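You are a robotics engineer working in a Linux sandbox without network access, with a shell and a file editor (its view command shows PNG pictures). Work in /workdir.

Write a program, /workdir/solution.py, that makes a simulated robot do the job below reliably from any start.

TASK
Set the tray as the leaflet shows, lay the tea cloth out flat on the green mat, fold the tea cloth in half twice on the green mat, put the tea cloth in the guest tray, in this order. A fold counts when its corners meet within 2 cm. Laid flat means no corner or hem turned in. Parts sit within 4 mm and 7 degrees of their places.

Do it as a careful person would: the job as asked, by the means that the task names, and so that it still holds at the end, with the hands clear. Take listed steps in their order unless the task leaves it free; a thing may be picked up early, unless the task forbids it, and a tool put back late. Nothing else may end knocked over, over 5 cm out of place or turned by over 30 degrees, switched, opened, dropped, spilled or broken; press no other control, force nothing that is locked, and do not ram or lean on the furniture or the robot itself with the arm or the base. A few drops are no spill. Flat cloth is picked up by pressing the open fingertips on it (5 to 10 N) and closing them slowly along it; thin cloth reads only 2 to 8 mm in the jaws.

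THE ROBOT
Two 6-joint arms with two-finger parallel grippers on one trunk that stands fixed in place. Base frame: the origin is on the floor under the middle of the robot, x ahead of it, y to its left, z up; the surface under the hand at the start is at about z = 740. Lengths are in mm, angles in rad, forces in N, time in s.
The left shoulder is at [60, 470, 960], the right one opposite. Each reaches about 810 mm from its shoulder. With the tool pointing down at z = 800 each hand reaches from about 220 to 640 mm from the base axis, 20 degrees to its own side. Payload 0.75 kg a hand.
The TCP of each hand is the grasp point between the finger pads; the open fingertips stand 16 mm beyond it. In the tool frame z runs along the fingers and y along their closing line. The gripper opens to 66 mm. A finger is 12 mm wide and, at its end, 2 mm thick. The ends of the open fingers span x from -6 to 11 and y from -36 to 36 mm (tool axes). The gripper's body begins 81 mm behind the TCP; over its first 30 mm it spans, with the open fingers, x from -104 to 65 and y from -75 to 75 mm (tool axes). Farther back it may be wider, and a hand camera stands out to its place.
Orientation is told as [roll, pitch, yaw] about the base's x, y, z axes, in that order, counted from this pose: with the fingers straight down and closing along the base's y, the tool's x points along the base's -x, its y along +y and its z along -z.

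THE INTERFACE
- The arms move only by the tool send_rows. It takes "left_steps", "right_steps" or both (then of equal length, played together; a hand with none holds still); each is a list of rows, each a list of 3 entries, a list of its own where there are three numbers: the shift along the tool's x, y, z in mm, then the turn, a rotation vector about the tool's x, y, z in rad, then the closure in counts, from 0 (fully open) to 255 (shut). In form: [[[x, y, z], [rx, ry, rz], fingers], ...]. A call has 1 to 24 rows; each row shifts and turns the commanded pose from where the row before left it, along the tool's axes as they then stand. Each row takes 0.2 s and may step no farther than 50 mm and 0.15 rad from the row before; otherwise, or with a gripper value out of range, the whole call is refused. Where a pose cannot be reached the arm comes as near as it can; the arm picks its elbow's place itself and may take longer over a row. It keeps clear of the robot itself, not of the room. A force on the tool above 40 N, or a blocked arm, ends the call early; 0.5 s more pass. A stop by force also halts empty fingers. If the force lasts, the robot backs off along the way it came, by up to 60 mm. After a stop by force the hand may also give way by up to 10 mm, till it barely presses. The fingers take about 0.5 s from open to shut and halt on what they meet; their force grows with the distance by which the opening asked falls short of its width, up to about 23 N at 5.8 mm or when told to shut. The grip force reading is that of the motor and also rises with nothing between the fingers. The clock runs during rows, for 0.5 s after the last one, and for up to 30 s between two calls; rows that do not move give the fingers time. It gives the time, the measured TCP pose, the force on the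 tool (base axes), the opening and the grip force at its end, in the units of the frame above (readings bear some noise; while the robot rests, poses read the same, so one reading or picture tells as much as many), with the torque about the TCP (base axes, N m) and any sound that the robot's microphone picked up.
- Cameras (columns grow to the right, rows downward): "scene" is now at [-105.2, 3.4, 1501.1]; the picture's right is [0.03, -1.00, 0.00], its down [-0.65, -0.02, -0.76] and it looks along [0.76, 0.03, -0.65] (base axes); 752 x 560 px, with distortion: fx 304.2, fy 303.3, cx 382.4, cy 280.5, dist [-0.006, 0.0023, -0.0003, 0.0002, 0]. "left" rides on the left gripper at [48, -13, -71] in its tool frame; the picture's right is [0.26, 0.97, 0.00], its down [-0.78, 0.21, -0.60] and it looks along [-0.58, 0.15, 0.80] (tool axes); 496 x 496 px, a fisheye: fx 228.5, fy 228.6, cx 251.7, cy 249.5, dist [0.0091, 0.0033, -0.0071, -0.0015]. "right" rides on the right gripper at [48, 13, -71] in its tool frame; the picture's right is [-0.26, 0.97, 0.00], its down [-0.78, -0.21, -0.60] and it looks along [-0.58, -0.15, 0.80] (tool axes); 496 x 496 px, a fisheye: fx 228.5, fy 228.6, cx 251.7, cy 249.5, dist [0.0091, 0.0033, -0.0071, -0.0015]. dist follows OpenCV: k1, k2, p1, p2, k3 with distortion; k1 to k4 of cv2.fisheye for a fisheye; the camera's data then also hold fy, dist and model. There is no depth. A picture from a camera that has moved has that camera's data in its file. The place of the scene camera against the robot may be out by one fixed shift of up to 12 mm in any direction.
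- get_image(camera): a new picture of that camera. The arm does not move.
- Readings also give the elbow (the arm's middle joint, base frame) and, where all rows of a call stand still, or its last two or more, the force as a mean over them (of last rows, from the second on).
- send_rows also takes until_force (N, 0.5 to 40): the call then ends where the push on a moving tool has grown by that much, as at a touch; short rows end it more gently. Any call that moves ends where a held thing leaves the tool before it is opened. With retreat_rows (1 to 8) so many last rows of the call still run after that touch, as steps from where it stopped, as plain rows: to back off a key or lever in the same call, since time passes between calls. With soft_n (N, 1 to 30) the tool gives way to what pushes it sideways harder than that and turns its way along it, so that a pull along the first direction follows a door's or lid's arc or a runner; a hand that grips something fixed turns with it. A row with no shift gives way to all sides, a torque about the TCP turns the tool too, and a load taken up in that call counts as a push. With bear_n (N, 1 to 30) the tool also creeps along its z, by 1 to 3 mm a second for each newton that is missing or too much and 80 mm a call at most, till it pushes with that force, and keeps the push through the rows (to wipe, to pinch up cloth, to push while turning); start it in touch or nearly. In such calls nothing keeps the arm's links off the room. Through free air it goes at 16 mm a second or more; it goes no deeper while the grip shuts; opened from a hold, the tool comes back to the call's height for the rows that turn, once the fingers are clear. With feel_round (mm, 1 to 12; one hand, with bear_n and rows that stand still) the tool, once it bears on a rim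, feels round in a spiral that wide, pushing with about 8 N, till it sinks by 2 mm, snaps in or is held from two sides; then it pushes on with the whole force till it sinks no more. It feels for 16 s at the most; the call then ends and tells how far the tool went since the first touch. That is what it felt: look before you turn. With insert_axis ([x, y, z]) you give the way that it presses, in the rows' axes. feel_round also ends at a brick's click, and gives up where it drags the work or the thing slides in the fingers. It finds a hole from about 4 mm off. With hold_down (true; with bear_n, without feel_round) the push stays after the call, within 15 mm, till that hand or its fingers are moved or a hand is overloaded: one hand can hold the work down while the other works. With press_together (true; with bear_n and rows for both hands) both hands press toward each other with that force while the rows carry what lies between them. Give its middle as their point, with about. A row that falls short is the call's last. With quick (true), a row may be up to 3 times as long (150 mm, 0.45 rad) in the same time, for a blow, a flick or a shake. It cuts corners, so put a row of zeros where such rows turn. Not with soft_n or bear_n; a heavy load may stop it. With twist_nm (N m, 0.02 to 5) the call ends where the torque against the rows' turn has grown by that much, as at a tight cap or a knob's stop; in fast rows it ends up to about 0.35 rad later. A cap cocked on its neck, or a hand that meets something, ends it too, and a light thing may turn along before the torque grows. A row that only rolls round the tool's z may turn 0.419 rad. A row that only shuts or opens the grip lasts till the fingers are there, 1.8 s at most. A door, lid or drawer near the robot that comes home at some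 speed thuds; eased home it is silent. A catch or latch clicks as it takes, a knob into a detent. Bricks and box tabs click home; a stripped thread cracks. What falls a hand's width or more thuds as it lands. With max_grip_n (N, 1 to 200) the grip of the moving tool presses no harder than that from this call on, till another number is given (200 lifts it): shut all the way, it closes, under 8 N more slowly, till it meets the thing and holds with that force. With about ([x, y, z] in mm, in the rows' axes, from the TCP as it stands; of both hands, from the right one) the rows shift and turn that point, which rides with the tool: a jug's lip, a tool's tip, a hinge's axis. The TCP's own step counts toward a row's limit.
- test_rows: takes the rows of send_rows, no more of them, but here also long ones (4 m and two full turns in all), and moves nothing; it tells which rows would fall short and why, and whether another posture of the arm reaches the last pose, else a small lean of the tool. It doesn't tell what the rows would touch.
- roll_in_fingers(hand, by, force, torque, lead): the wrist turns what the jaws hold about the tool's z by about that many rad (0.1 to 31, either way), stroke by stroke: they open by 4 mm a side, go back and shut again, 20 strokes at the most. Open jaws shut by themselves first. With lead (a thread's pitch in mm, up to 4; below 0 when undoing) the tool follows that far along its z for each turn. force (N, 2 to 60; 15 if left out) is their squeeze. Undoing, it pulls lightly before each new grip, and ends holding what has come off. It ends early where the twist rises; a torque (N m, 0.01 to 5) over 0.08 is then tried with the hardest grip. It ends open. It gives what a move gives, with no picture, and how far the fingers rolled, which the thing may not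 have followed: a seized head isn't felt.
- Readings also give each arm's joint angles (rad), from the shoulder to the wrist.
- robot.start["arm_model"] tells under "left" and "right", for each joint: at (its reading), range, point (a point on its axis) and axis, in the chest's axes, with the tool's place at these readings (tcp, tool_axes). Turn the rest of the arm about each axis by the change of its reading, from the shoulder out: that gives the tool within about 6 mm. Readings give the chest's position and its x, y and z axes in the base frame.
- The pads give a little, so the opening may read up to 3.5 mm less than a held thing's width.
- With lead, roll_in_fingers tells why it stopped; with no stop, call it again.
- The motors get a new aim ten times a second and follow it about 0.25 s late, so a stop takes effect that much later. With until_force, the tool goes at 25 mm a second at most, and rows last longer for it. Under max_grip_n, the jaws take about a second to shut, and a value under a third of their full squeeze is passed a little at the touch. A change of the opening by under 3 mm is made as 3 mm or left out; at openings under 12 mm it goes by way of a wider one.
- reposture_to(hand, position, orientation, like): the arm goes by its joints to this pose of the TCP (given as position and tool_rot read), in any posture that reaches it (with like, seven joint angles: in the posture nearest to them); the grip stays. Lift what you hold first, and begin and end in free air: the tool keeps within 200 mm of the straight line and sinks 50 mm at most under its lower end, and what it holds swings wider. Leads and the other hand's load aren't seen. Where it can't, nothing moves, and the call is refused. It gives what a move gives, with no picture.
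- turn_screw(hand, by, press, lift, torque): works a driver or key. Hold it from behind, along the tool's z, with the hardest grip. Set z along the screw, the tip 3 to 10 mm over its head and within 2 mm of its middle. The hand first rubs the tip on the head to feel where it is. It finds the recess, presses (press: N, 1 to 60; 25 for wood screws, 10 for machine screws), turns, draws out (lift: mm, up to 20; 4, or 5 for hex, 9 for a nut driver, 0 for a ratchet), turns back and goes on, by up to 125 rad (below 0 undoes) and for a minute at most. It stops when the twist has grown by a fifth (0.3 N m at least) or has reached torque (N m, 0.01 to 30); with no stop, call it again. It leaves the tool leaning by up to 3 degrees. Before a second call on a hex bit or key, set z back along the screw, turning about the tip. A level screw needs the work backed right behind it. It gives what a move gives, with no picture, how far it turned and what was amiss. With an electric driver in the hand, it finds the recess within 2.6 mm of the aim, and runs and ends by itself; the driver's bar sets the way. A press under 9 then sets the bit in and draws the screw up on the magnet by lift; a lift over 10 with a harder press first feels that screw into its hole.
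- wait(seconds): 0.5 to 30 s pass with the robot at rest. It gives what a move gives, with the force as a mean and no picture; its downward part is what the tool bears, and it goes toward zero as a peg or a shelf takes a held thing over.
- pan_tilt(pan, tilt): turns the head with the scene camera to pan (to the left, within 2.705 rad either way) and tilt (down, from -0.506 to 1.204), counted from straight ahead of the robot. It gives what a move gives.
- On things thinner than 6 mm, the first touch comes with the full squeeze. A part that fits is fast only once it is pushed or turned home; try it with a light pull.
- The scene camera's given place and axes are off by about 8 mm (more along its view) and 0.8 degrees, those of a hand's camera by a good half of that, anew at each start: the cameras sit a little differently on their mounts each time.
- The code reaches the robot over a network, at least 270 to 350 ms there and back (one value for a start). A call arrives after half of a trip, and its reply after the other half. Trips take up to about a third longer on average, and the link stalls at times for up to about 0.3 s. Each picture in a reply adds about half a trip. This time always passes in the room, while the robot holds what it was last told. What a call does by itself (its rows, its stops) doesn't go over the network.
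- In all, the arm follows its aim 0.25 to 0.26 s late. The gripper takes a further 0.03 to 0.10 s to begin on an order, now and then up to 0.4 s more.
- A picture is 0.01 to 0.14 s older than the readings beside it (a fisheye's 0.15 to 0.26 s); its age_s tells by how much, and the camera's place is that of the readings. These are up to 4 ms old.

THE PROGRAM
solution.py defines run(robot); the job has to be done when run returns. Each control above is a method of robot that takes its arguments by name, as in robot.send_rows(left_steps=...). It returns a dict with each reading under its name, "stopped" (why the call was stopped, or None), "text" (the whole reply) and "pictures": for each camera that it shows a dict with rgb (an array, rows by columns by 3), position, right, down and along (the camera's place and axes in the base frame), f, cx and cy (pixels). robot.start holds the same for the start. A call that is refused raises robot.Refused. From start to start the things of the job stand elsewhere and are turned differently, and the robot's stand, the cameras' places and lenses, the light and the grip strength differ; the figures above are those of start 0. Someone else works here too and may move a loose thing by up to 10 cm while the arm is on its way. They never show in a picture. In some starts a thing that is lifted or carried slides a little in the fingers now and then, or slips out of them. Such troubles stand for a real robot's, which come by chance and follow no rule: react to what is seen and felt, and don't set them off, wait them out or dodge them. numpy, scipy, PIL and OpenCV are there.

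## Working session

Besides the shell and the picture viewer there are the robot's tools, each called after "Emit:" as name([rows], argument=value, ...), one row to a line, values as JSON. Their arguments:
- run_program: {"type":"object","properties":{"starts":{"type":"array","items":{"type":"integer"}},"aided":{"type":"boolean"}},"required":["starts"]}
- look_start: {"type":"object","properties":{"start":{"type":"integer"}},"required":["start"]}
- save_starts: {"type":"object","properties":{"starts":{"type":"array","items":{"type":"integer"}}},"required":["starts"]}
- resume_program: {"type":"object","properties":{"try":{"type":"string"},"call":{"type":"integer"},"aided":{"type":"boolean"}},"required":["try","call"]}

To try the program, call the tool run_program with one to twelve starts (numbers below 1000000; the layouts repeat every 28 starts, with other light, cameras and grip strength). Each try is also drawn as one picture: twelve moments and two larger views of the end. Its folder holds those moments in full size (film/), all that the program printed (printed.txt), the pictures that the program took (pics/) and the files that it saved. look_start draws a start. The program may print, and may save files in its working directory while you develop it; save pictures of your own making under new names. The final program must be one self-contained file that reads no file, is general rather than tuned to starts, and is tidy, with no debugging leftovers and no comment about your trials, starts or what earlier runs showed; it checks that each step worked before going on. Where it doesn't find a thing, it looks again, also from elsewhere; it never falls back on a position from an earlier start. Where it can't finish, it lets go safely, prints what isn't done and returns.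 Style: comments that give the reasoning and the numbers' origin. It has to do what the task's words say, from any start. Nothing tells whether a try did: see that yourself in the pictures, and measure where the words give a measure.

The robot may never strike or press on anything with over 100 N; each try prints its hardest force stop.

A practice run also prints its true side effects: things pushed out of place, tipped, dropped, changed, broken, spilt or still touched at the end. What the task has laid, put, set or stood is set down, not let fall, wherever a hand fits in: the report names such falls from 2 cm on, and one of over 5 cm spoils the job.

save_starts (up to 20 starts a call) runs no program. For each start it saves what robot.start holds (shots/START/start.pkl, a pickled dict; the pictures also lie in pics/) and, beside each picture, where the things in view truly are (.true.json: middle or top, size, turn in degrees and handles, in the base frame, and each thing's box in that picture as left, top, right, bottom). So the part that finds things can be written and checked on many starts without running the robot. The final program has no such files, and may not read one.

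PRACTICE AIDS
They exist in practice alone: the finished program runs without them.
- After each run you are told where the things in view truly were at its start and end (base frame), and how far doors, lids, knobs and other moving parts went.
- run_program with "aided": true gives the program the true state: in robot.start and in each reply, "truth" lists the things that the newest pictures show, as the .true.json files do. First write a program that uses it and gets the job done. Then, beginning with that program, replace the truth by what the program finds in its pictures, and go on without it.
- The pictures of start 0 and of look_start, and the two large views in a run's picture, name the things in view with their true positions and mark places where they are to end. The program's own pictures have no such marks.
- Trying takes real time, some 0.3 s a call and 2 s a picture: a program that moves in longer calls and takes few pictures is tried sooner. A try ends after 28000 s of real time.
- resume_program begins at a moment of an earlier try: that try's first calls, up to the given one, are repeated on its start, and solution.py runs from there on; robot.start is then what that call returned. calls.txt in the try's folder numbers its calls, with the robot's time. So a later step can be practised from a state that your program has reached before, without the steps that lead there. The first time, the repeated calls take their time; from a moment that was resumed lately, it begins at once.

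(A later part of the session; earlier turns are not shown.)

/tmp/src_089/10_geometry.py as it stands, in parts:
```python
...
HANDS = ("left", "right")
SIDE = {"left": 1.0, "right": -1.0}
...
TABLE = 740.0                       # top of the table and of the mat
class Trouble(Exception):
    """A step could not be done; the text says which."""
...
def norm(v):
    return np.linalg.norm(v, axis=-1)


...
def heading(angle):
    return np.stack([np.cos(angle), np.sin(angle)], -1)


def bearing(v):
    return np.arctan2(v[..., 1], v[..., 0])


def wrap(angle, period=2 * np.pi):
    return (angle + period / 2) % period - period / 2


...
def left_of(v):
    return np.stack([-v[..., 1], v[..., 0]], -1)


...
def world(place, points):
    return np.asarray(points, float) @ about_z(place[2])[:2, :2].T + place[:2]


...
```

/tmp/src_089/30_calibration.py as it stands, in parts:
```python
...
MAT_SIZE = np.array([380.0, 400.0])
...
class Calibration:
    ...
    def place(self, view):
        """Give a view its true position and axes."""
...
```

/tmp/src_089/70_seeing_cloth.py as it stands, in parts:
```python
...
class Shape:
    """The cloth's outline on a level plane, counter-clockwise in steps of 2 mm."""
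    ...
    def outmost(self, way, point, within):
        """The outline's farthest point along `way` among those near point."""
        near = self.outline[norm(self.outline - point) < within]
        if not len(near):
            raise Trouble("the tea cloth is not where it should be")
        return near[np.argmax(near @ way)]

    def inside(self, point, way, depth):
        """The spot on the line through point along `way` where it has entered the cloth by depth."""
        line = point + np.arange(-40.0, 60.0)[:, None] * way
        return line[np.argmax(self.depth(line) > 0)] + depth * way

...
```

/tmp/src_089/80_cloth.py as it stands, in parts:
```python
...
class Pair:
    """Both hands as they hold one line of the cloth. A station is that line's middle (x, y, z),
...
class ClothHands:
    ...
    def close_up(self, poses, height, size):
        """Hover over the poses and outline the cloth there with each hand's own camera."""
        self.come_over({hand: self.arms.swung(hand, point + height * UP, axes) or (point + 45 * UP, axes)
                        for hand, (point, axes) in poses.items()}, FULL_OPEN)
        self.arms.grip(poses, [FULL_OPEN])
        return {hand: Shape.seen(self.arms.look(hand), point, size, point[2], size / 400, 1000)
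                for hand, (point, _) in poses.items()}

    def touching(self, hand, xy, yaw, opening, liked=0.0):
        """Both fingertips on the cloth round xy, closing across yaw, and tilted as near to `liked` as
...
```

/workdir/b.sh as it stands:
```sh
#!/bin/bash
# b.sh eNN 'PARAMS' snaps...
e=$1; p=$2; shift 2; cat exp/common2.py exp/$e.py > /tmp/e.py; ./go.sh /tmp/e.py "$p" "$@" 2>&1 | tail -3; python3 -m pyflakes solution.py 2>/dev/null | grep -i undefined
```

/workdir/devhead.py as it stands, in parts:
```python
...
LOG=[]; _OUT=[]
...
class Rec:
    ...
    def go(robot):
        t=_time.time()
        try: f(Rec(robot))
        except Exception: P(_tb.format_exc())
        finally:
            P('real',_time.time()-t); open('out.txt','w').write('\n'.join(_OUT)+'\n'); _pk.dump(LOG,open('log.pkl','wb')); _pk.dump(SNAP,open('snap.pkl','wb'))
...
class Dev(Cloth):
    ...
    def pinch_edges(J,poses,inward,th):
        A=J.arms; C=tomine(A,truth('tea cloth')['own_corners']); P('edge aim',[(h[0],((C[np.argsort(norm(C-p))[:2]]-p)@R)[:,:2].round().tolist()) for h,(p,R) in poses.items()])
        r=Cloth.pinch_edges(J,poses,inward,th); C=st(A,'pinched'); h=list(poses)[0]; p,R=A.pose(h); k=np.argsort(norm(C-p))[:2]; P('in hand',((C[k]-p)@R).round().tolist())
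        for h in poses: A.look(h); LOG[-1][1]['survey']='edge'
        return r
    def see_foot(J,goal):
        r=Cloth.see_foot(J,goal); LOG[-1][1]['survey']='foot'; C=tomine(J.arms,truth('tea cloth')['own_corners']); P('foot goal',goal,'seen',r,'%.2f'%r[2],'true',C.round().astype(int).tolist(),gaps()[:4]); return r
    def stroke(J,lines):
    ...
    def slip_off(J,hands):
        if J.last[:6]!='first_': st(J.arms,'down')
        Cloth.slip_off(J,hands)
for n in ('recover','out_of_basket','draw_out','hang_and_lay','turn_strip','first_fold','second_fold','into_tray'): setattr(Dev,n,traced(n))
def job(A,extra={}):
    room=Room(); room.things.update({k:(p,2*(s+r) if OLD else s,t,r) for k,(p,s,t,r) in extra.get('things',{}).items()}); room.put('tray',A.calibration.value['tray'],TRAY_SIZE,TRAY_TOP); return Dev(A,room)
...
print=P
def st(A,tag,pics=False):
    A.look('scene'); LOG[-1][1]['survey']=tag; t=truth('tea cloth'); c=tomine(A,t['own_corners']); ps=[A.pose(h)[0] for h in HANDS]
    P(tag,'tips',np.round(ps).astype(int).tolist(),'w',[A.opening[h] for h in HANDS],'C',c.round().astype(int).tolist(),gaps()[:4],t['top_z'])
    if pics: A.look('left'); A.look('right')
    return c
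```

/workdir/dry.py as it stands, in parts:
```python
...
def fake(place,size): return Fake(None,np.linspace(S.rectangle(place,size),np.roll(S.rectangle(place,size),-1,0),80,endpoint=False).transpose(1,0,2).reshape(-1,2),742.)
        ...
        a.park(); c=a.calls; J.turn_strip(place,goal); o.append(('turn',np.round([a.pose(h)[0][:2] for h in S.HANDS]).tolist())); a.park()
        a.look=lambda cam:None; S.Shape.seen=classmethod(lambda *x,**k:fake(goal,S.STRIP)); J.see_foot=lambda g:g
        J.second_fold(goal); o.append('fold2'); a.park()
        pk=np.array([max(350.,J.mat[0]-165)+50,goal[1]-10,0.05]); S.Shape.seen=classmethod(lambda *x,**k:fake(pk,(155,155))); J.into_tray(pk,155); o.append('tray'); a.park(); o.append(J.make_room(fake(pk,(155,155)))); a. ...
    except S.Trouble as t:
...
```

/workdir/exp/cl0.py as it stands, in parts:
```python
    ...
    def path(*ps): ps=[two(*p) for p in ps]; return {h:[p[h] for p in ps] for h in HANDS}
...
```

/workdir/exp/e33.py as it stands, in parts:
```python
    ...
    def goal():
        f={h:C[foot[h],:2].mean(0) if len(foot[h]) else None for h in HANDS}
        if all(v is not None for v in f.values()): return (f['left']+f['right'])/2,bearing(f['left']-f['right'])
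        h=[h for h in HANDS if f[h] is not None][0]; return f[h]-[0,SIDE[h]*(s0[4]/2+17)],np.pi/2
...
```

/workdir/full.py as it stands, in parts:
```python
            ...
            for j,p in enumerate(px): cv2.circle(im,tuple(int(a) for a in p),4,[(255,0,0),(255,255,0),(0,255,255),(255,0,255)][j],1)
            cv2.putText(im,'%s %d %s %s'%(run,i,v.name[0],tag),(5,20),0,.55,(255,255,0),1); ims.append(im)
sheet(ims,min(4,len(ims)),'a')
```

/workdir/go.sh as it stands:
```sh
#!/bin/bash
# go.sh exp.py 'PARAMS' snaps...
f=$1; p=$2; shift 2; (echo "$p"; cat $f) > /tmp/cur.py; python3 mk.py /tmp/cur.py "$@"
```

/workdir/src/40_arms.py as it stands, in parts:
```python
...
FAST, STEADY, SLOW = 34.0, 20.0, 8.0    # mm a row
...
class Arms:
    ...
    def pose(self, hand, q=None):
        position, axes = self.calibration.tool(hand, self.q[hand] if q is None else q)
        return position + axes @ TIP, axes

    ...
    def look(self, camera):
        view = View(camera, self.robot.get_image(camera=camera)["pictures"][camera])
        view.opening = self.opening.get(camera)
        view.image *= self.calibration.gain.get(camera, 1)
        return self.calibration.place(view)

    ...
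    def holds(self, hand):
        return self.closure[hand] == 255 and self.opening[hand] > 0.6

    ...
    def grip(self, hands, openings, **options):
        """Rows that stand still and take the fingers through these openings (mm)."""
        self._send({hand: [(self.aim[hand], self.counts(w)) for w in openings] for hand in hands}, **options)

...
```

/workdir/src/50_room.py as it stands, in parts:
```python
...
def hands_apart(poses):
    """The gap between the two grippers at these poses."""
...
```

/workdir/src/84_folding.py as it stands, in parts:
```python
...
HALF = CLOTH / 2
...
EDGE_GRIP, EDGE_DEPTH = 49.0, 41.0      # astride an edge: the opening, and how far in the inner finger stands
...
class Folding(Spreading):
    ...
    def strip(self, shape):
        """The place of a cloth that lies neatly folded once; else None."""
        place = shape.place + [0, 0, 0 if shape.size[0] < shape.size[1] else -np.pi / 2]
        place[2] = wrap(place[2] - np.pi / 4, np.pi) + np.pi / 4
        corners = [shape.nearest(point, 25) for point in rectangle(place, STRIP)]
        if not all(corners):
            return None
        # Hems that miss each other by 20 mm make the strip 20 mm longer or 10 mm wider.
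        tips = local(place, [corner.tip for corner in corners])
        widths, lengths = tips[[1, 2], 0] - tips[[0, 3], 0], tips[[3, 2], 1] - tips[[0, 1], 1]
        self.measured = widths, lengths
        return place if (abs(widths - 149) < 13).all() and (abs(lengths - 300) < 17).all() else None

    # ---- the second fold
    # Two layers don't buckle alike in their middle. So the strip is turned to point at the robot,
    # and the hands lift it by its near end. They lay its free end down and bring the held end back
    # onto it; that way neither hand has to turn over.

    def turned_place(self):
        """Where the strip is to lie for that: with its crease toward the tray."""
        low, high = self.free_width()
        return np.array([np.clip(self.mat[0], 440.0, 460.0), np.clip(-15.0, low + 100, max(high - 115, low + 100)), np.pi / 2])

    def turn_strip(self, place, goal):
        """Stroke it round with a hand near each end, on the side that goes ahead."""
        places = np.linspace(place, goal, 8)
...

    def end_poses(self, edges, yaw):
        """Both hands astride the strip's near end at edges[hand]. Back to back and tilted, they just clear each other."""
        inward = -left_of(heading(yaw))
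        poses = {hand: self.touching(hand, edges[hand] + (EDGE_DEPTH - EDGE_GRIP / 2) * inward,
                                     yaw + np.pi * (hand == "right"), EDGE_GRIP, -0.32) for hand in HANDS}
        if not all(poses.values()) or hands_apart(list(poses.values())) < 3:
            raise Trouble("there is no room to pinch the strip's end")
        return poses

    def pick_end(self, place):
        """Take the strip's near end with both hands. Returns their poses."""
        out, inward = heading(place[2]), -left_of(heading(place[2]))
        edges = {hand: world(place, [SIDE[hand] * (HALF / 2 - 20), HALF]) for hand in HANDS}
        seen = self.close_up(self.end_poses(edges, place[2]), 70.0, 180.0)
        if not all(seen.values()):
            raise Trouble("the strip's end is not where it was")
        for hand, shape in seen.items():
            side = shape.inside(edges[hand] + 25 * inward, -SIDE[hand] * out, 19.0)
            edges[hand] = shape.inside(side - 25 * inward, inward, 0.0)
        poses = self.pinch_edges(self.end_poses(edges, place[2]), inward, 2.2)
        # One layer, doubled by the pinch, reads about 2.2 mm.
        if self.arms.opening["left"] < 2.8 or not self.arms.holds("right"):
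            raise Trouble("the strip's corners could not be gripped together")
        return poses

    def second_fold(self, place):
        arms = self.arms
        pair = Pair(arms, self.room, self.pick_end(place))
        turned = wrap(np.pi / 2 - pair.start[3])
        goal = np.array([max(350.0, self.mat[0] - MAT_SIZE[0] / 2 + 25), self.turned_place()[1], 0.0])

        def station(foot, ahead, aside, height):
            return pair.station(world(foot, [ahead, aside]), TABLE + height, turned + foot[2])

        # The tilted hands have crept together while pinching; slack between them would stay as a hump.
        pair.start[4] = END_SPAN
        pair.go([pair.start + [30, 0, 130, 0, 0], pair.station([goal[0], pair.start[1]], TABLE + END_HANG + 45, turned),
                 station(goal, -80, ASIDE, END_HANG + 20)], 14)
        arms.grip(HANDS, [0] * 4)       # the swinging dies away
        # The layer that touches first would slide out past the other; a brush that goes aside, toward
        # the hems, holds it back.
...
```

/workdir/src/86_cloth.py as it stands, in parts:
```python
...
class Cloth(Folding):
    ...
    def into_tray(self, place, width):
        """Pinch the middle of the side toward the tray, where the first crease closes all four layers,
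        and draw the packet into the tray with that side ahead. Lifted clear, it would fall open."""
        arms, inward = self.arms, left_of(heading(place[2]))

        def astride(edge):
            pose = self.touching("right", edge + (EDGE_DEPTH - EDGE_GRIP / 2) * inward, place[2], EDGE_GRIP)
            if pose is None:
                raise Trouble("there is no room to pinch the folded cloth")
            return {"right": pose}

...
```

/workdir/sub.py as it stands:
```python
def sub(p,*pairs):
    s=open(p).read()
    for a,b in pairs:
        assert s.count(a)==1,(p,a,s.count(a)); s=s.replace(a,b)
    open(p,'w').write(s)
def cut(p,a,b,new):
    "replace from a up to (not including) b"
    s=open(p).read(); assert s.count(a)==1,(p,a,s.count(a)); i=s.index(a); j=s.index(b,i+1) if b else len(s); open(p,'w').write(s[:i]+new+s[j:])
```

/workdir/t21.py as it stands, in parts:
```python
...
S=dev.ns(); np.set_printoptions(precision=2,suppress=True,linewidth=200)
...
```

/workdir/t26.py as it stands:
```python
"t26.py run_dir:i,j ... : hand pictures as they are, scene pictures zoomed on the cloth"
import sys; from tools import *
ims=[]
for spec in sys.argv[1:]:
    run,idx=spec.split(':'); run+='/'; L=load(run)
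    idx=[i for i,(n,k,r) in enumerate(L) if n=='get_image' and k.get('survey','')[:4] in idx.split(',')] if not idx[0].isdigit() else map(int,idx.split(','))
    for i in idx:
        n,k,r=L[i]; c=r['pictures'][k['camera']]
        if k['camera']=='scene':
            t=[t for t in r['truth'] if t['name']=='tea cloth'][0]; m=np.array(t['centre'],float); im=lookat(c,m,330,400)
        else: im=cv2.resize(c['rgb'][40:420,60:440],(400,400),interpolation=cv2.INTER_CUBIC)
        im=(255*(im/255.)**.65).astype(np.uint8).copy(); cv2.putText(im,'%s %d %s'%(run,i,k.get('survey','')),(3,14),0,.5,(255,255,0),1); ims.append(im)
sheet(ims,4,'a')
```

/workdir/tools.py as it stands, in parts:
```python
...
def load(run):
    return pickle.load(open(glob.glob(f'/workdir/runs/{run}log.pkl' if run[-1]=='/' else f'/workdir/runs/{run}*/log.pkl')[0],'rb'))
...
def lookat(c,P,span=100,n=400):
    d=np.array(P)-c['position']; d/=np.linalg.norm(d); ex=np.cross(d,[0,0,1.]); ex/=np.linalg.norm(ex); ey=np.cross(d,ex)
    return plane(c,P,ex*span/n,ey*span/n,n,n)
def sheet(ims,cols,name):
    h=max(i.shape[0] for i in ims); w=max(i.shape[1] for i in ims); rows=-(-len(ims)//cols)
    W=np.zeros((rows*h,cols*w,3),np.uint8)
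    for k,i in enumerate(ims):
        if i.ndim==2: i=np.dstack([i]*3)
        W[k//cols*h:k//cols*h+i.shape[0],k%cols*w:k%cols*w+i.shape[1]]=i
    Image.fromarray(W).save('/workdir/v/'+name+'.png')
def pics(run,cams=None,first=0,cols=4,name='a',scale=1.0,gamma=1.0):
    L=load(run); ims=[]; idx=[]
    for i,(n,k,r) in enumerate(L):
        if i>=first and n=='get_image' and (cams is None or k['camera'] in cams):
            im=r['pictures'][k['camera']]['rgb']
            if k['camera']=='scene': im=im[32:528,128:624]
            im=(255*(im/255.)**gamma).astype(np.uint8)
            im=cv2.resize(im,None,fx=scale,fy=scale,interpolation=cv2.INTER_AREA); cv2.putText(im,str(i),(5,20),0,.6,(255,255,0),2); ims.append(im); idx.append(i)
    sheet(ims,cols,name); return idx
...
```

```bash
cd /workdir; python3 t26.py 089_start14:foot,seco 090_start14:foot 085_start21:foot,seco 085_start26:foot,seco
```

```text
(no output)
```

View /workdir/v/a.png

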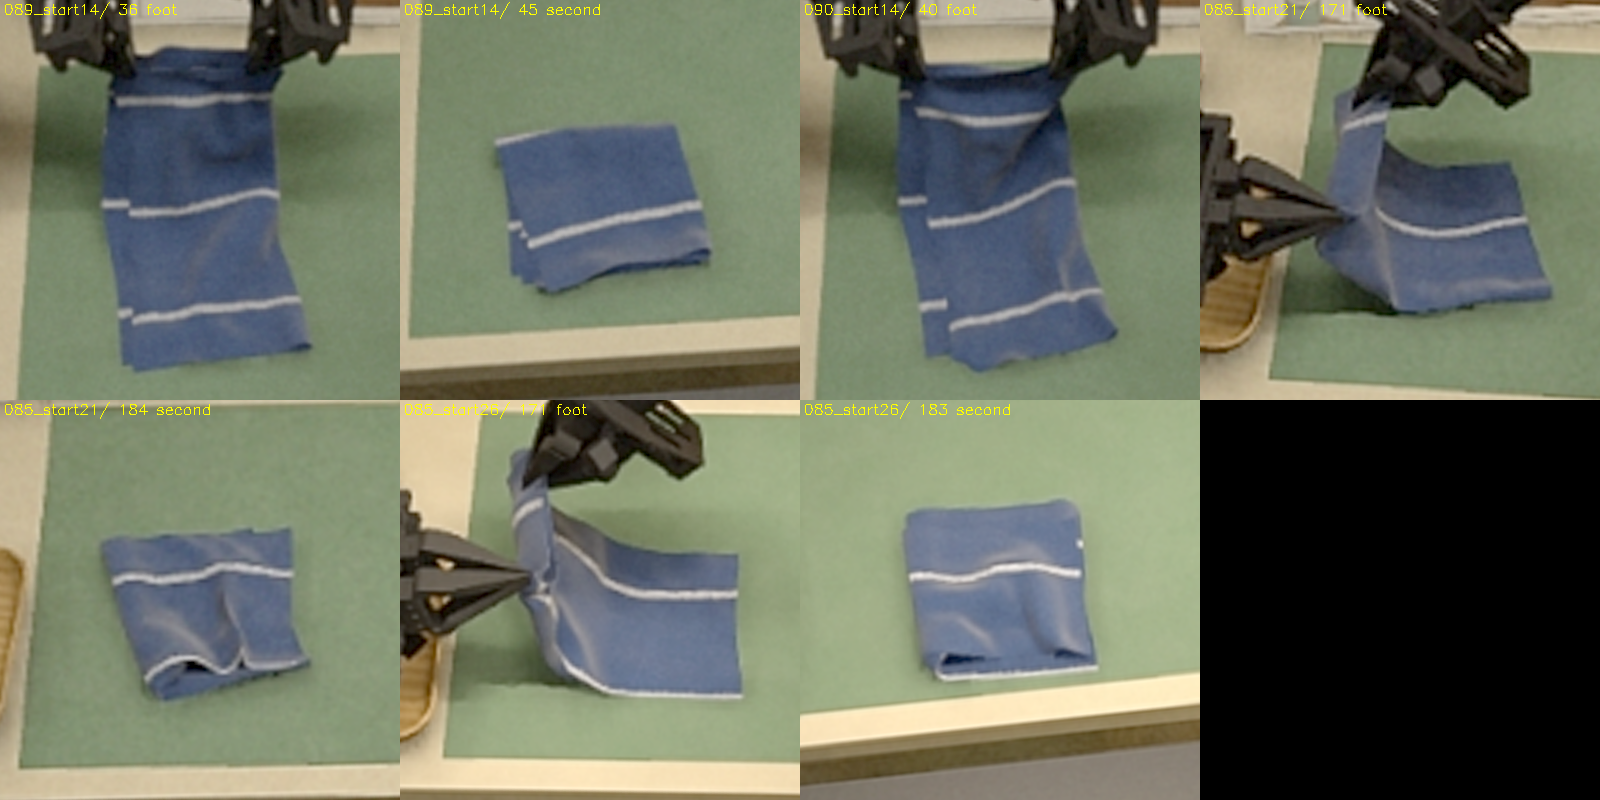

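```bash
cd /workdir && cp -r src /tmp/src_090 && cat > /tmp/ed1.py <<'E'
import sys; sys.path.insert(0,'/workdir')
from sub import *
p='src/84_folding.py'
sub(p,('place[2] = wrap(place[2] - np.pi / 4, np.pi) + np.pi / 4','place[2] = wrap(place[2] + np.pi / 4, np.pi) - np.pi / 4'),
('''    # and the hands lift it by its near end. They lay its free end down and bring the held end back
    # onto it; that way neither hand has to turn over.
''','''    # and the hands bring its near end over onto the far one. That stays on the mat all the while:
    # its two layers would slide apart if it were laid down anew.
'''),
('''with its crease toward the tray."""''','''with its hems toward the tray."""'''),
('max(high - 115, low + 100)), np.pi / 2])','max(high - 100, low + 100)), -np.pi / 2])'),
('np.clip(-15.0, low + 100,','np.clip(0.0, low + 100,'))
cut(p,'    def end_poses(',None,'''    def end_poses(self, edges, yaw):
        """Both hands astride the strip's near end at edges[hand]. Back to back and tilted, they just clear each other."""
        poses = {hand: self.touching(hand, edges[hand] + (EDGE_DEPTH - EDGE_GRIP / 2) * heading(yaw),
                                     yaw + SIDE[hand] * np.pi / 2, EDGE_GRIP, -0.32) for hand in HANDS}
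        if not all(poses.values()) or hands_apart(list(poses.values())) < 3:
            raise Trouble("there is no room to pinch the strip's end")
        return poses

    def pick_end(self, place):
        """Take the strip's near end with both hands. Returns their poses."""
        yaw = place[2] + np.pi / 2
        inward = heading(yaw)
        edges = {hand: world(place, [-SIDE[hand] * (HALF / 2 - 20), -HALF]) for hand in HANDS}
        seen = self.close_up(self.end_poses(edges, yaw), 70.0, 180.0)
        if not all(seen.values()):
            raise Trouble("the strip's end is not where it was")
        for hand, shape in seen.items():
            side = shape.inside(edges[hand] + 25 * inward, -SIDE[hand] * left_of(inward), 19.0)
            edges[hand] = shape.inside(side - 25 * inward, inward, 0.0)
        poses = self.pinch_edges(self.end_poses(edges, yaw), inward, 2.2)
        # One layer, doubled by the pinch, reads about 2.2 mm.
        if self.arms.opening["right"] < 2.8 or not self.arms.holds("left"):
            raise Trouble("the strip's corners could not be gripped together")
        return poses

    def second_fold(self, place):
        pair = Pair(self.arms, self.room, self.pick_end(place))
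        # The tilted hands have crept together while pinching; slack between them would stay as a hump.
        pair.start[4] = END_SPAN

        def station(foot, ahead, height):
            return pair.station(world(foot, [ahead, 0]), TABLE + height, wrap(foot[2] + np.pi / 2 - pair.start[3]))

        # Lifting draws the far end in to where the hands reach it.
        foot = np.array([max(460.0, self.mat[0] - MAT_SIZE[0] / 2 + HALF + 15), self.turned_place()[1], 0.0])
        pair.go([pair.start + [-10, 0, 60, 0, 0], station(foot, *LIFTED)], SLOW)
        foot = self.see_foot(foot)
        shares = np.array([0.0, 0.22, 0.44, 0.6, 0.78, 0.89, 1.0])
        stations = [station(foot, -HALF - 5 + (HALF + 5 - END_TAB) * np.sin(share * np.pi / 2), 12 + 112 * np.cos(share * np.pi / 2))
                    for share in shares]
        pair.go(stations, SLOW, -END_LEAN * shares)
        self.slip_off(HANDS)

    def see_foot(self, foot):
        """The middle of the strip's far end and its yaw, from the hands' cameras."""
        self.arms.grip(HANDS, [0] * 2)
        tips = {}
        for hand in HANDS:
            near = world(foot, [0, SIDE[hand] * HALF / 2])
            shape = Shape.seen(self.arms.look(hand), near, 200.0, scale=0.7, least_area=2000)
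            if shape is None:
                raise Trouble("the strip's far end is not to be seen")
            tips[hand] = shape.outmost(np.array([1, SIDE[hand]]), near, 80)
        across = tips["left"] - tips["right"]
        if abs(norm(across) - HALF) > 30:
            raise Trouble("the strip's far end does not lie flat")
        return np.r_[tips["right"] + across / 2, bearing(across) - np.pi / 2]


LIFTED = (-160, 150)
END_TAB = 27.0
END_SPAN = 110.0
END_LEAN = 0.45
''')
p='src/86_cloth.py'
sub(p,('''where the first crease closes all four layers,
        and draw the packet''','''where all four layers have their hems,
        and draw the packet'''))
sub('dry.py',("a.look=lambda cam:None; S.Shape.seen=classmethod(lambda *x,**k:fake(goal,S.STRIP)); J.see_foot=lambda g:g","a.look=lambda cam:None; S.Shape.seen=classmethod(lambda *x,**k:fake(goal,S.STRIP)); J.see_foot=lambda g:g+[5,0,0]\n        so=J.slip_off; J.slip_off=lambda h:(o.append([np.round(a.pose(k)[1][:2,2],2).tolist() for k in h]),so(h))"),
("pk=np.array([max(350.,J.mat[0]-165)+50,goal[1]-10,0.05])","pk=np.array([max(460.,J.mat[0]-25)-70,goal[1],0.05])"))
sub('devhead.py',("r=Cloth.see_foot(J,goal); LOG[-1][1]['survey']='foot'; C=tomine","r=Cloth.see_foot(J,goal); LOG[-1][1]['survey']=LOG[-2][1]['survey']='foot'; J.arms.look('scene'); C=tomine"),
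("        if J.last[:6]!='first_': st(J.arms,'down')\n","        if J.last[:6]!='first_':\n            st(J.arms,'down')\n            for h in hands: J.arms.look(h); LOG[-1][1]['survey']='down'\n"))
E
python3 /tmp/ed1.py; python3 dry.py | cut -c1-250
```

```text
0 [465.  30.] 388 [[[-0.4, -0.33], [-0.4, 0.33]], 'fold2', [[-0.01, 0.66]], 'tray', False]
1 [465. -70.] 400 [[[-0.4, -0.33], [-0.4, 0.33]], 'fold2', [[-0.01, 0.66]], 'tray', False]
2 [415.  80.] 310 [[[-0.4, -0.33], [-0.4, 0.33]], 'fold2', [[-0.02, 0.66]], 'tray', True]
3 [465. -70.] 396 [[[-0.4, -0.33], [-0.4, 0.33]], 'fold2', [[-0.01, 0.66]], 'tray', False]
4 [465. -70.] 400 [[[-0.4, -0.33], [-0.4, 0.33]], 'fold2', [[-0.01, 0.66]], 'tray', False]
5 [465. -70.] 374 [[[-0.4, -0.33], [-0.4, 0.33]], 'fold2', [[-0.01, 0.66]], 'tray', False]
6 [465.  30.] 338 [[[-0.4, -0.33], [-0.4, 0.33]], 'fold2', [[-0.01, 0.66]], 'tray', True]
7 [515. -70.] 400 [[[-0.32, -0.42], [-0.32, 0.42]], 'fold2', [[-0.01, 0.66]], 'tray', False]
8 [465. -70.] 326 [[[-0.29, -0.46], [-0.42, 0.31]], 'fold2', [[-0.01, 0.66]], 'tray', True]
9 [465.  30.] 394 [[[-0.4, -0.33], [-0.4, 0.33]], 'fold2', [[-0.01, 0.66]], 'tray', False]
10 [465.  30.] 346 [[[-0.4, -0.33], [-0.4, 0.33]], 'fold2', [[-0.01, 0.66]], 'tray', True]
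11 [465. -70.] 386 [[[-0.4, -0.33], [-0.4, 0.33]], 'fold2', [[-0.01, 0.66]], 'tray', False]
12 [465. -70.] 368 [[[-0.39, -0.35], [-0.4, 0.33]], 'fold2', [[-0.01, 0.66]], 'tray', False]
13 [465. -70.] 400 [[[-0.4, -0.33], [-0.4, 0.33]], 'fold2', [[-0.01, 0.66]], 'tray', False]
14 [465. -70.] 400 [[[-0.4, -0.33], [-0.4, 0.33]], 'fold2', [[-0.01, 0.66]], 'tray', False]
15 [ 415. -120.] 400 [[[-0.36, -0.39], [-0.42, 0.31]], 'fold2', [[-0.01, 0.66]], 'tray', False]
16 [465.  30.] 352 [[[-0.4, -0.33], [-0.4, 0.33]], 'fold2', [[-0.01, 0.66]], 'tray', True]
17 [465. -20.] 388 [[[-0.4, -0.33], [-0.4, 0.33]], 'fold2', [[-0.01, 0.66]], 'tray', False]
18 [465.  30.] 400 [[[-0.4, -0.33], [-0.4, 0.33]], 'fold2', [[-0.01, 0.66]], 'tray', False]
19 [465. -70.] 352 [[[-0.37, -0.37], [-0.42, 0.31]], 'fold2', [[-0.01, 0.66]], 'tray', True]
20 [465. -70.] 400 [[[-0.4, -0.33], [-0.4, 0.33]], 'fold2', [[-0.01, 0.66]], 'tray', False]
21 [465. -70.] 400 [[[-0.4, -0.33], [-0.4, 0.33]], 'fold2', [[-0.01, 0.66]], 'tray', False]
22 [465.  30.] 400 [[[-0.4, -0.33], [-0.4, 0.33]], 'fold2', [[-0.01, 0.66]], 'tray', False]
23 [ 415. -170.] 346 [('there is no room to turn the strip', ['turn_strip:2197'])]
24 [465. -70.] 338 [[[-0.34, -0.41], [-0.42, 0.31]], 'fold2', [[-0.01, 0.66]], 'tray', True]
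25 [ 415. -120.] 374 [[[-0.31, -0.45], [-0.42, 0.31]], 'fold2', [[-0.01, 0.66]], 'tray', False]
26 [465. -70.] 400 [[[-0.4, -0.33], [-0.4, 0.33]], 'fold2', [[-0.01, 0.66]], 'tray', False]
27 [465. -70.] 388 [[[-0.4, -0.33], [-0.4, 0.33]], 'fold2', [[-0.01, 0.66]], 'tray', False]
```

```bash
cd /workdir && ./b.sh e65 'OLD=True' 085_start14:113
```

```text
(no output)
```

Emit:
resume_program(try="085_start14", call=113, aided=true)

```text
start 14: the program ran to its end; ended at 410 s after 65 calls; force stops 0; side effects: none; picture: runs/091_start14/film.png
truly, at the start (base frame, mm): drip bowl middle [545.0, 394.0, 755.0], turned 175.0 degrees; tea mug middle [604.0, 204.0, 777.0], turned -75.0 degrees; tea infuser middle [726.0, 281.0, 764.0], turned 142.0 degrees; mug lid middle [609.0, 306.0, 754.0], turned -152.0 degrees; tea cloth middle [392.0, 307.0, 760.0], its own corners [[312.0, 383.0, 750.0], [327.0, 214.0, 749.0], [462.0, 222.0, 745.0], [467.0, 399.0, 745.0]], 32% lying open; green mat top [465.0, -70.0, 740.0], turned -90.0 degrees; tray top [413.0, -400.0, 746.0], turned -90.0 degrees; bamboo basket middle [394.0, 307.0, 755.0], turned -87.0 degrees
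truly, at the end (base frame, mm): drip bowl middle [545.0, 394.0, 755.0], turned 175.0 degrees; tea mug middle [604.0, 204.0, 777.0], turned -75.0 degrees; tea infuser middle [726.0, 281.0, 764.0], turned 142.0 degrees; mug lid middle [609.0, 306.0, 754.0], turned -152.0 degrees; tea cloth middle [411.0, -401.0, 757.0], its own corners [[475.0, -332.0, 747.0], [455.0, -496.0, 761.0], [480.0, -495.0, 761.0], [452.0, -479.0, 747.0]], 27% lying open; green mat top [465.0, -70.0, 740.0], turned -90.0 degrees; tray top [413.0, -400.0, 746.0], turned -90.0 degrees; guest tray middle [460.0, -400.0, 748.0], turned 180.0 degrees; bamboo basket middle [394.0, 307.0, 755.0], turned -87.0 degrees
```

```bash
cd /workdir; cut -c1-300 runs/091_start14/out.txt | grep -v SNAP | tail -32; python3 t26.py 091_start14:pinc,foot,down,seco,into
```

```text
[125] SURVEY stroke t 298 area 0.48 box 310 154 0.51 756.00 [[622, -67, 745], [325, -73, 741], [323, -71, 744], [617, -64, 745]] [297, 294, 6, 3, 299, 292]
[125] strip [465.3   2.2  -1.6] (array([150.8, 144.9]), array([293.8, 301.1]))
[125] goal [460.    0.   -1.6]
[125] > second_fold
[129] edge aim [('l', [[118.0, 5.0], [119.0, 3.0]]), ('r', [[-23.0, -14.0], [-26.0, -12.0]])]
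[136] press ('l', 'x 0.6 y -0.1 z 1.9 roll -2.5 tilt 19 F 10 up 1') ('r', 'x 3.3 y -0.9 z 2.5 roll 2.4 tilt 19 F 9 up -0')
[140] pinched tips [[342, 52, 759], [352, -42, 763]] w [4.6, 3.1] C [[614, -59, 745], [343, -61, 758], [350, -66, 766], [608, -56, 746]] [271, 258, 7, 9] 777.00
[140] in hand [[107.0, 1.0, 36.0], [115.0, -6.0, 30.0]]
[147] foot goal [460.   0.   0.] seen [480.4  18.    0.1] 0.07 true [[484, -57, 745], [286, -75, 884], [291, -77, 892], [479, -54, 746]] [199, 189, 6, 5]
[150] down tips [[450, 69, 757], [456, -37, 753]] w [4.4, 2.8] C [[481, -57, 744], [449, -52, 759], [453, -60, 750], [475, -54, 744]] [32, 23, 7, 9] 771.00
[158] SURVEY second_fold t 363 area 0.26 box 173 152 0.28 772.00 [[482, -59, 742], [470, -59, 757], [516, -60, 748], [476, -56, 743]] [12, 40, 7, 46, 34, 7]
[158] > into_tray
[161] edge aim [('r', [[-34.0, -19.0], [-40.0, -16.0]])]
[163] press ('r', 'x -1.3 y -0.5 z 2.1 roll 5.0 tilt 5 F 9 up -2')
[167] pinched tips [[293, 641, 986], [437, -20, 763]] w [60.4, 6.2] C [[481, -50, 746], [482, -7, 797], [509, -50, 785], [465, -42, 767]] [43, 45, 18, 51] 797.00
[167] in hand [[-29.0, -21.0, -4.0], [-45.0, -28.0, 17.0]]
[171] down tips [[293, 641, 986], [412, -448, 762]] w [60.4, 5.8] C [[476, -332, 747], [459, -471, 789], [483, -487, 761], [441, -468, 750]] [140, 46, 141, 29] 793.00
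[178] SURVEY into_tray t 409 area 0.25 box 156 183 0.27 782.00 [[475, -332, 747], [455, -496, 761], [480, -495, 761], [452, -479, 747]] [165, 32, 149, 25, 163, 17]
[178] packet None (array([156.9, 183.6]), 0.9895808380876978) in tray [ -56.6 -112.3] [101.   72.7]
[178] Traceback (most recent call last):
  File "solution.py", line 2392, in go
    try: f(Rec(robot))
         ~^^^^^^^^^^^^
  File "solution.py", line 2522, in run
    J.second_fold(place); s=J.survey(); J.into_tray(s.place,s.size[1]); s=J.survey(); J.packet(s)
                                                                                      ~~~~~~~~^^^
  File "solution.py", line 2439, in packet
    if r is None or J.last=='into_tray' and not J.in_tray(shape): raise TimeoutError
                                                                  ^^^^^^^^^^^^^^^^^^
TimeoutError

[178] real 305.79
```

View /workdir/v/a.png

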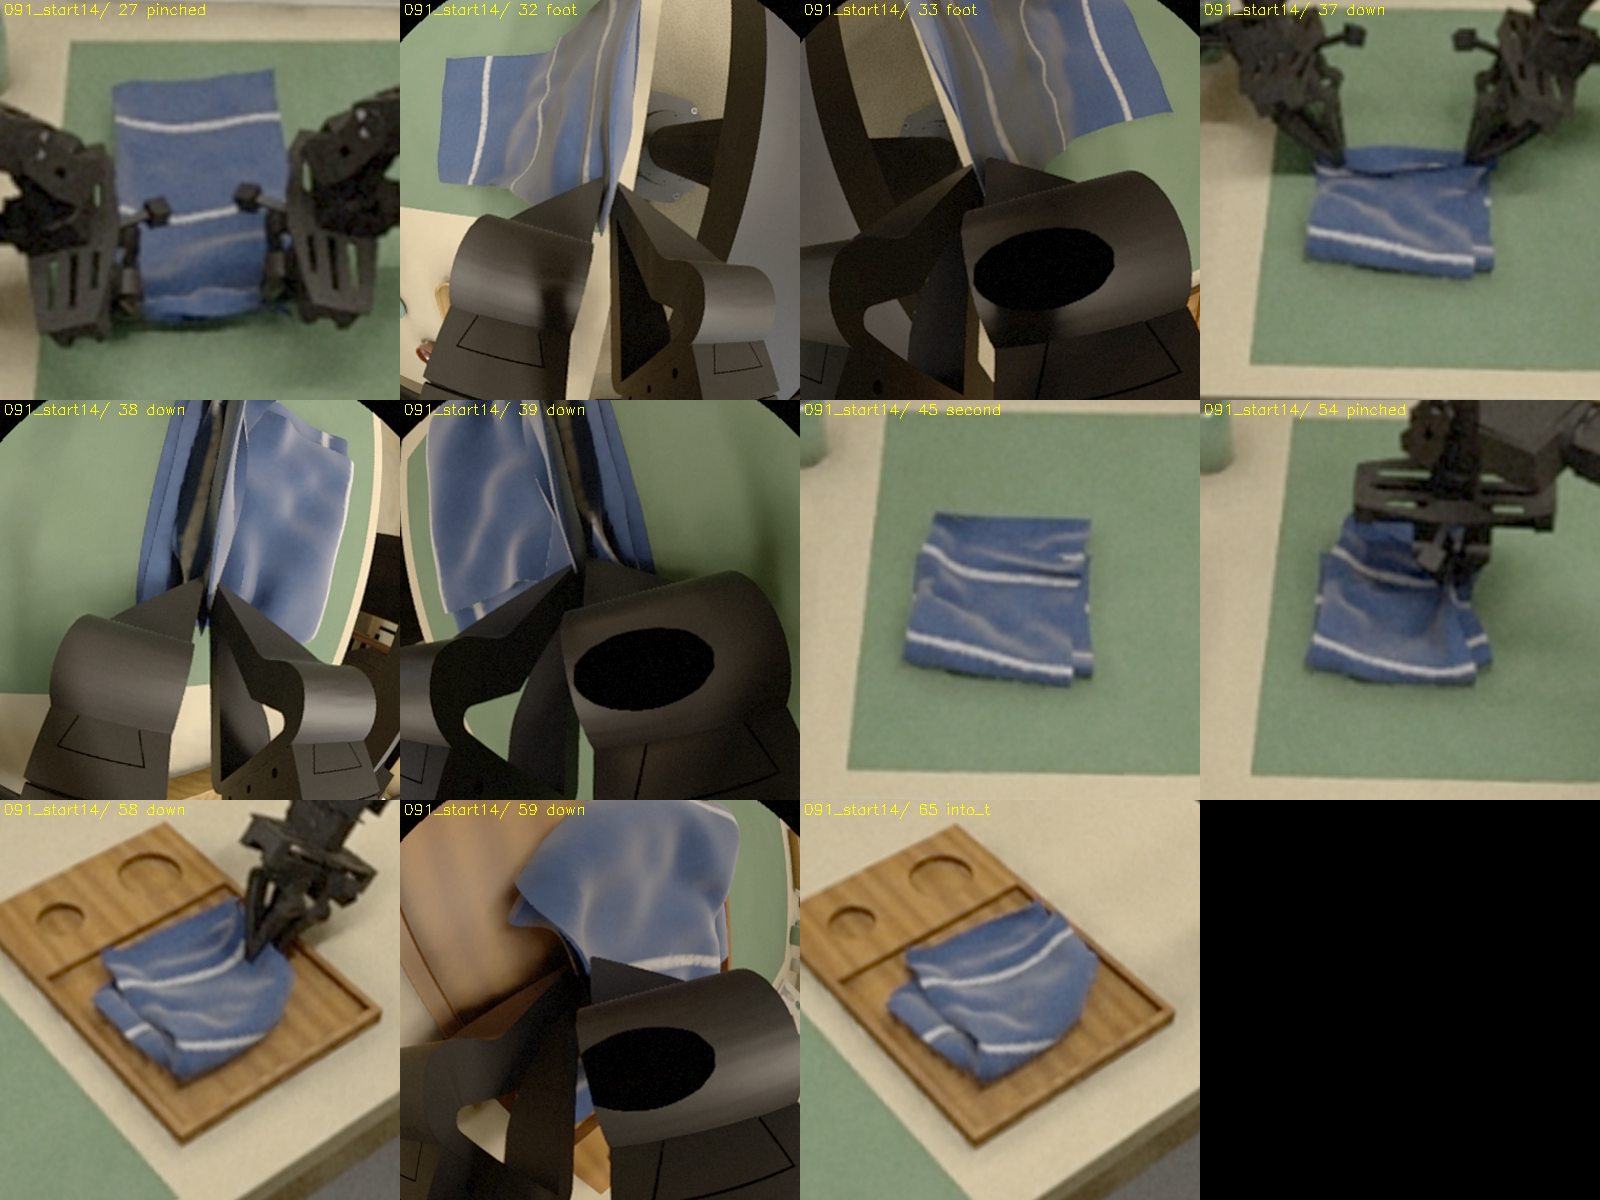

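```bash
cd /workdir && cat > t31.py <<'E'
"t31.py run_dir:i,j ... : large crops round the fingertips"
import sys; from tools import *
ims=[]
for spec in sys.argv[1:]:
    run,idx=spec.split(':'); run+='/'; L=load(run)
    for i in map(int,idx.split(',')):
        n,k,r=L[i]; c=r['pictures'][k['camera']]
        if k['camera']=='scene':
            t=[t for t in r['truth'] if t['name']=='tea cloth'][0]; m=np.array(t['centre'],float); im=lookat(c,m,220,520)
        else: im=cv2.resize(c['rgb'][30:330,100:400],(520,520),interpolation=cv2.INTER_CUBIC)
        im=(255*(im/255.)**.6).astype(np.uint8).copy(); cv2.putText(im,'%s %d %s %s'%(run,i,k['camera'],k.get('survey','')),(3,14),0,.5,(255,255,0),1); ims.append(im)
sheet(ims,3,'a')
E
python3 t31.py 091_start14:28,29,37,38,39,45; python3 - <<'E'
from tools import *
L=load('091_start14/')
for i,(n,k,r) in enumerate(L):
    if 14<i<46 or 48<i<56: print(i,n,k and k.get('camera',len(k.get('right_steps',k.get('left_steps',[])))),r.get('right_position'),r.get('left_grip_width'),r.get('right_grip_width'),r.get('right_contact_force'),r.get('time'),(r.get('stopped') or '')[:40]) if n=='send_rows' else None
E
```

```text
17 send_rows 4 [336.4, -51.5, 784.0] 48.8 48.7 [0.0, 0.3, 2.4] 309.9 
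18 send_rows 6 [335.9, -50.4, 757.3] 49.2 48.6 [-0.5, -2.0, 6.3] 312.0 
19 send_rows 1 [336.2, -50.1, 757.2] 49.2 48.7 [-2.0, -4.1, 9.4] 313.2 
20 send_rows 1 [336.3, -50.0, 757.2] 49.1 48.8 [-2.5, -5.3, 11.8] 314.4 
21 send_rows 1 [336.3, -50.0, 757.2] 49.0 48.8 [-3.5, -5.1, 13.1] 315.4 
22 send_rows 1 [336.3, -50.0, 757.2] 49.0 49.0 [-2.2, -4.8, 13.7] 316.5 
23 send_rows 1 [336.2, -50.0, 757.2] 49.0 48.8 [-2.4, -3.6, 8.7] 317.6 
24 send_rows 10 [353.3, -48.3, 758.1] 12.4 12.7 [-1.7, -1.6, 2.0] 321.1 
25 send_rows 2 [355.2, -47.6, 758.7] 4.6 3.4 [-1.0, -1.3, 3.1] 327.2 
26 send_rows 7 [354.4, -48.8, 776.9] 4.6 3.1 [-0.4, 0.8, -2.0] 329.6 
30 send_rows 20 [296.9, -59.3, 903.9] 4.6 2.9 [1.1, 5.4, -1.1] 336.3 
31 send_rows 2 [296.8, -59.4, 904.1] 4.6 2.9 [0.9, 4.1, -0.8] 337.6 
35 send_rows 16 [405.5, -46.2, 858.5] 4.6 2.9 [-3.1, 0.6, -0.4] 343.5 
36 send_rows 15 [462.8, -45.1, 767.1] 4.4 2.8 [0.5, 3.6, 2.1] 347.4 
40 send_rows 2 [462.6, -52.5, 765.8] 14.5 13.8 [5.6, 3.0, -1.9] 351.0 
41 send_rows 1 [462.6, -52.4, 766.1] 14.5 13.8 [4.7, 3.7, -1.4] 352.1 
42 send_rows 7 [467.9, -62.3, 782.9] 14.4 13.8 [2.1, 1.9, -1.7] 354.4 
43 send_rows 13 [477.1, -68.6, 869.4] 60.4 59.9 [-0.1, -0.7, -1.0] 357.9 
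44 send_rows 22 [291.2, -638.5, 1000.6] 60.4 59.9 [-1.9, 1.3, -0.4] 363.3 
49 send_rows 4 [444.0, -38.1, 784.8] 60.4 49.0 [0.3, 1.3, 0.3] 373.6 
50 send_rows 6 [441.3, -39.6, 758.4] 60.4 49.2 [-1.0, -1.5, 9.4] 375.7 
51 send_rows 17 [443.5, -24.1, 758.8] 60.4 14.3 [1.1, 0.3, 1.0] 380.1 
52 send_rows 2 [445.0, -23.3, 760.2] 60.4 7.0 [3.3, 3.0, 2.9] 381.6 
53 send_rows 11 [441.1, -19.3, 779.1] 60.4 6.2 [-3.4, -4.1, 0.7] 384.8 
```

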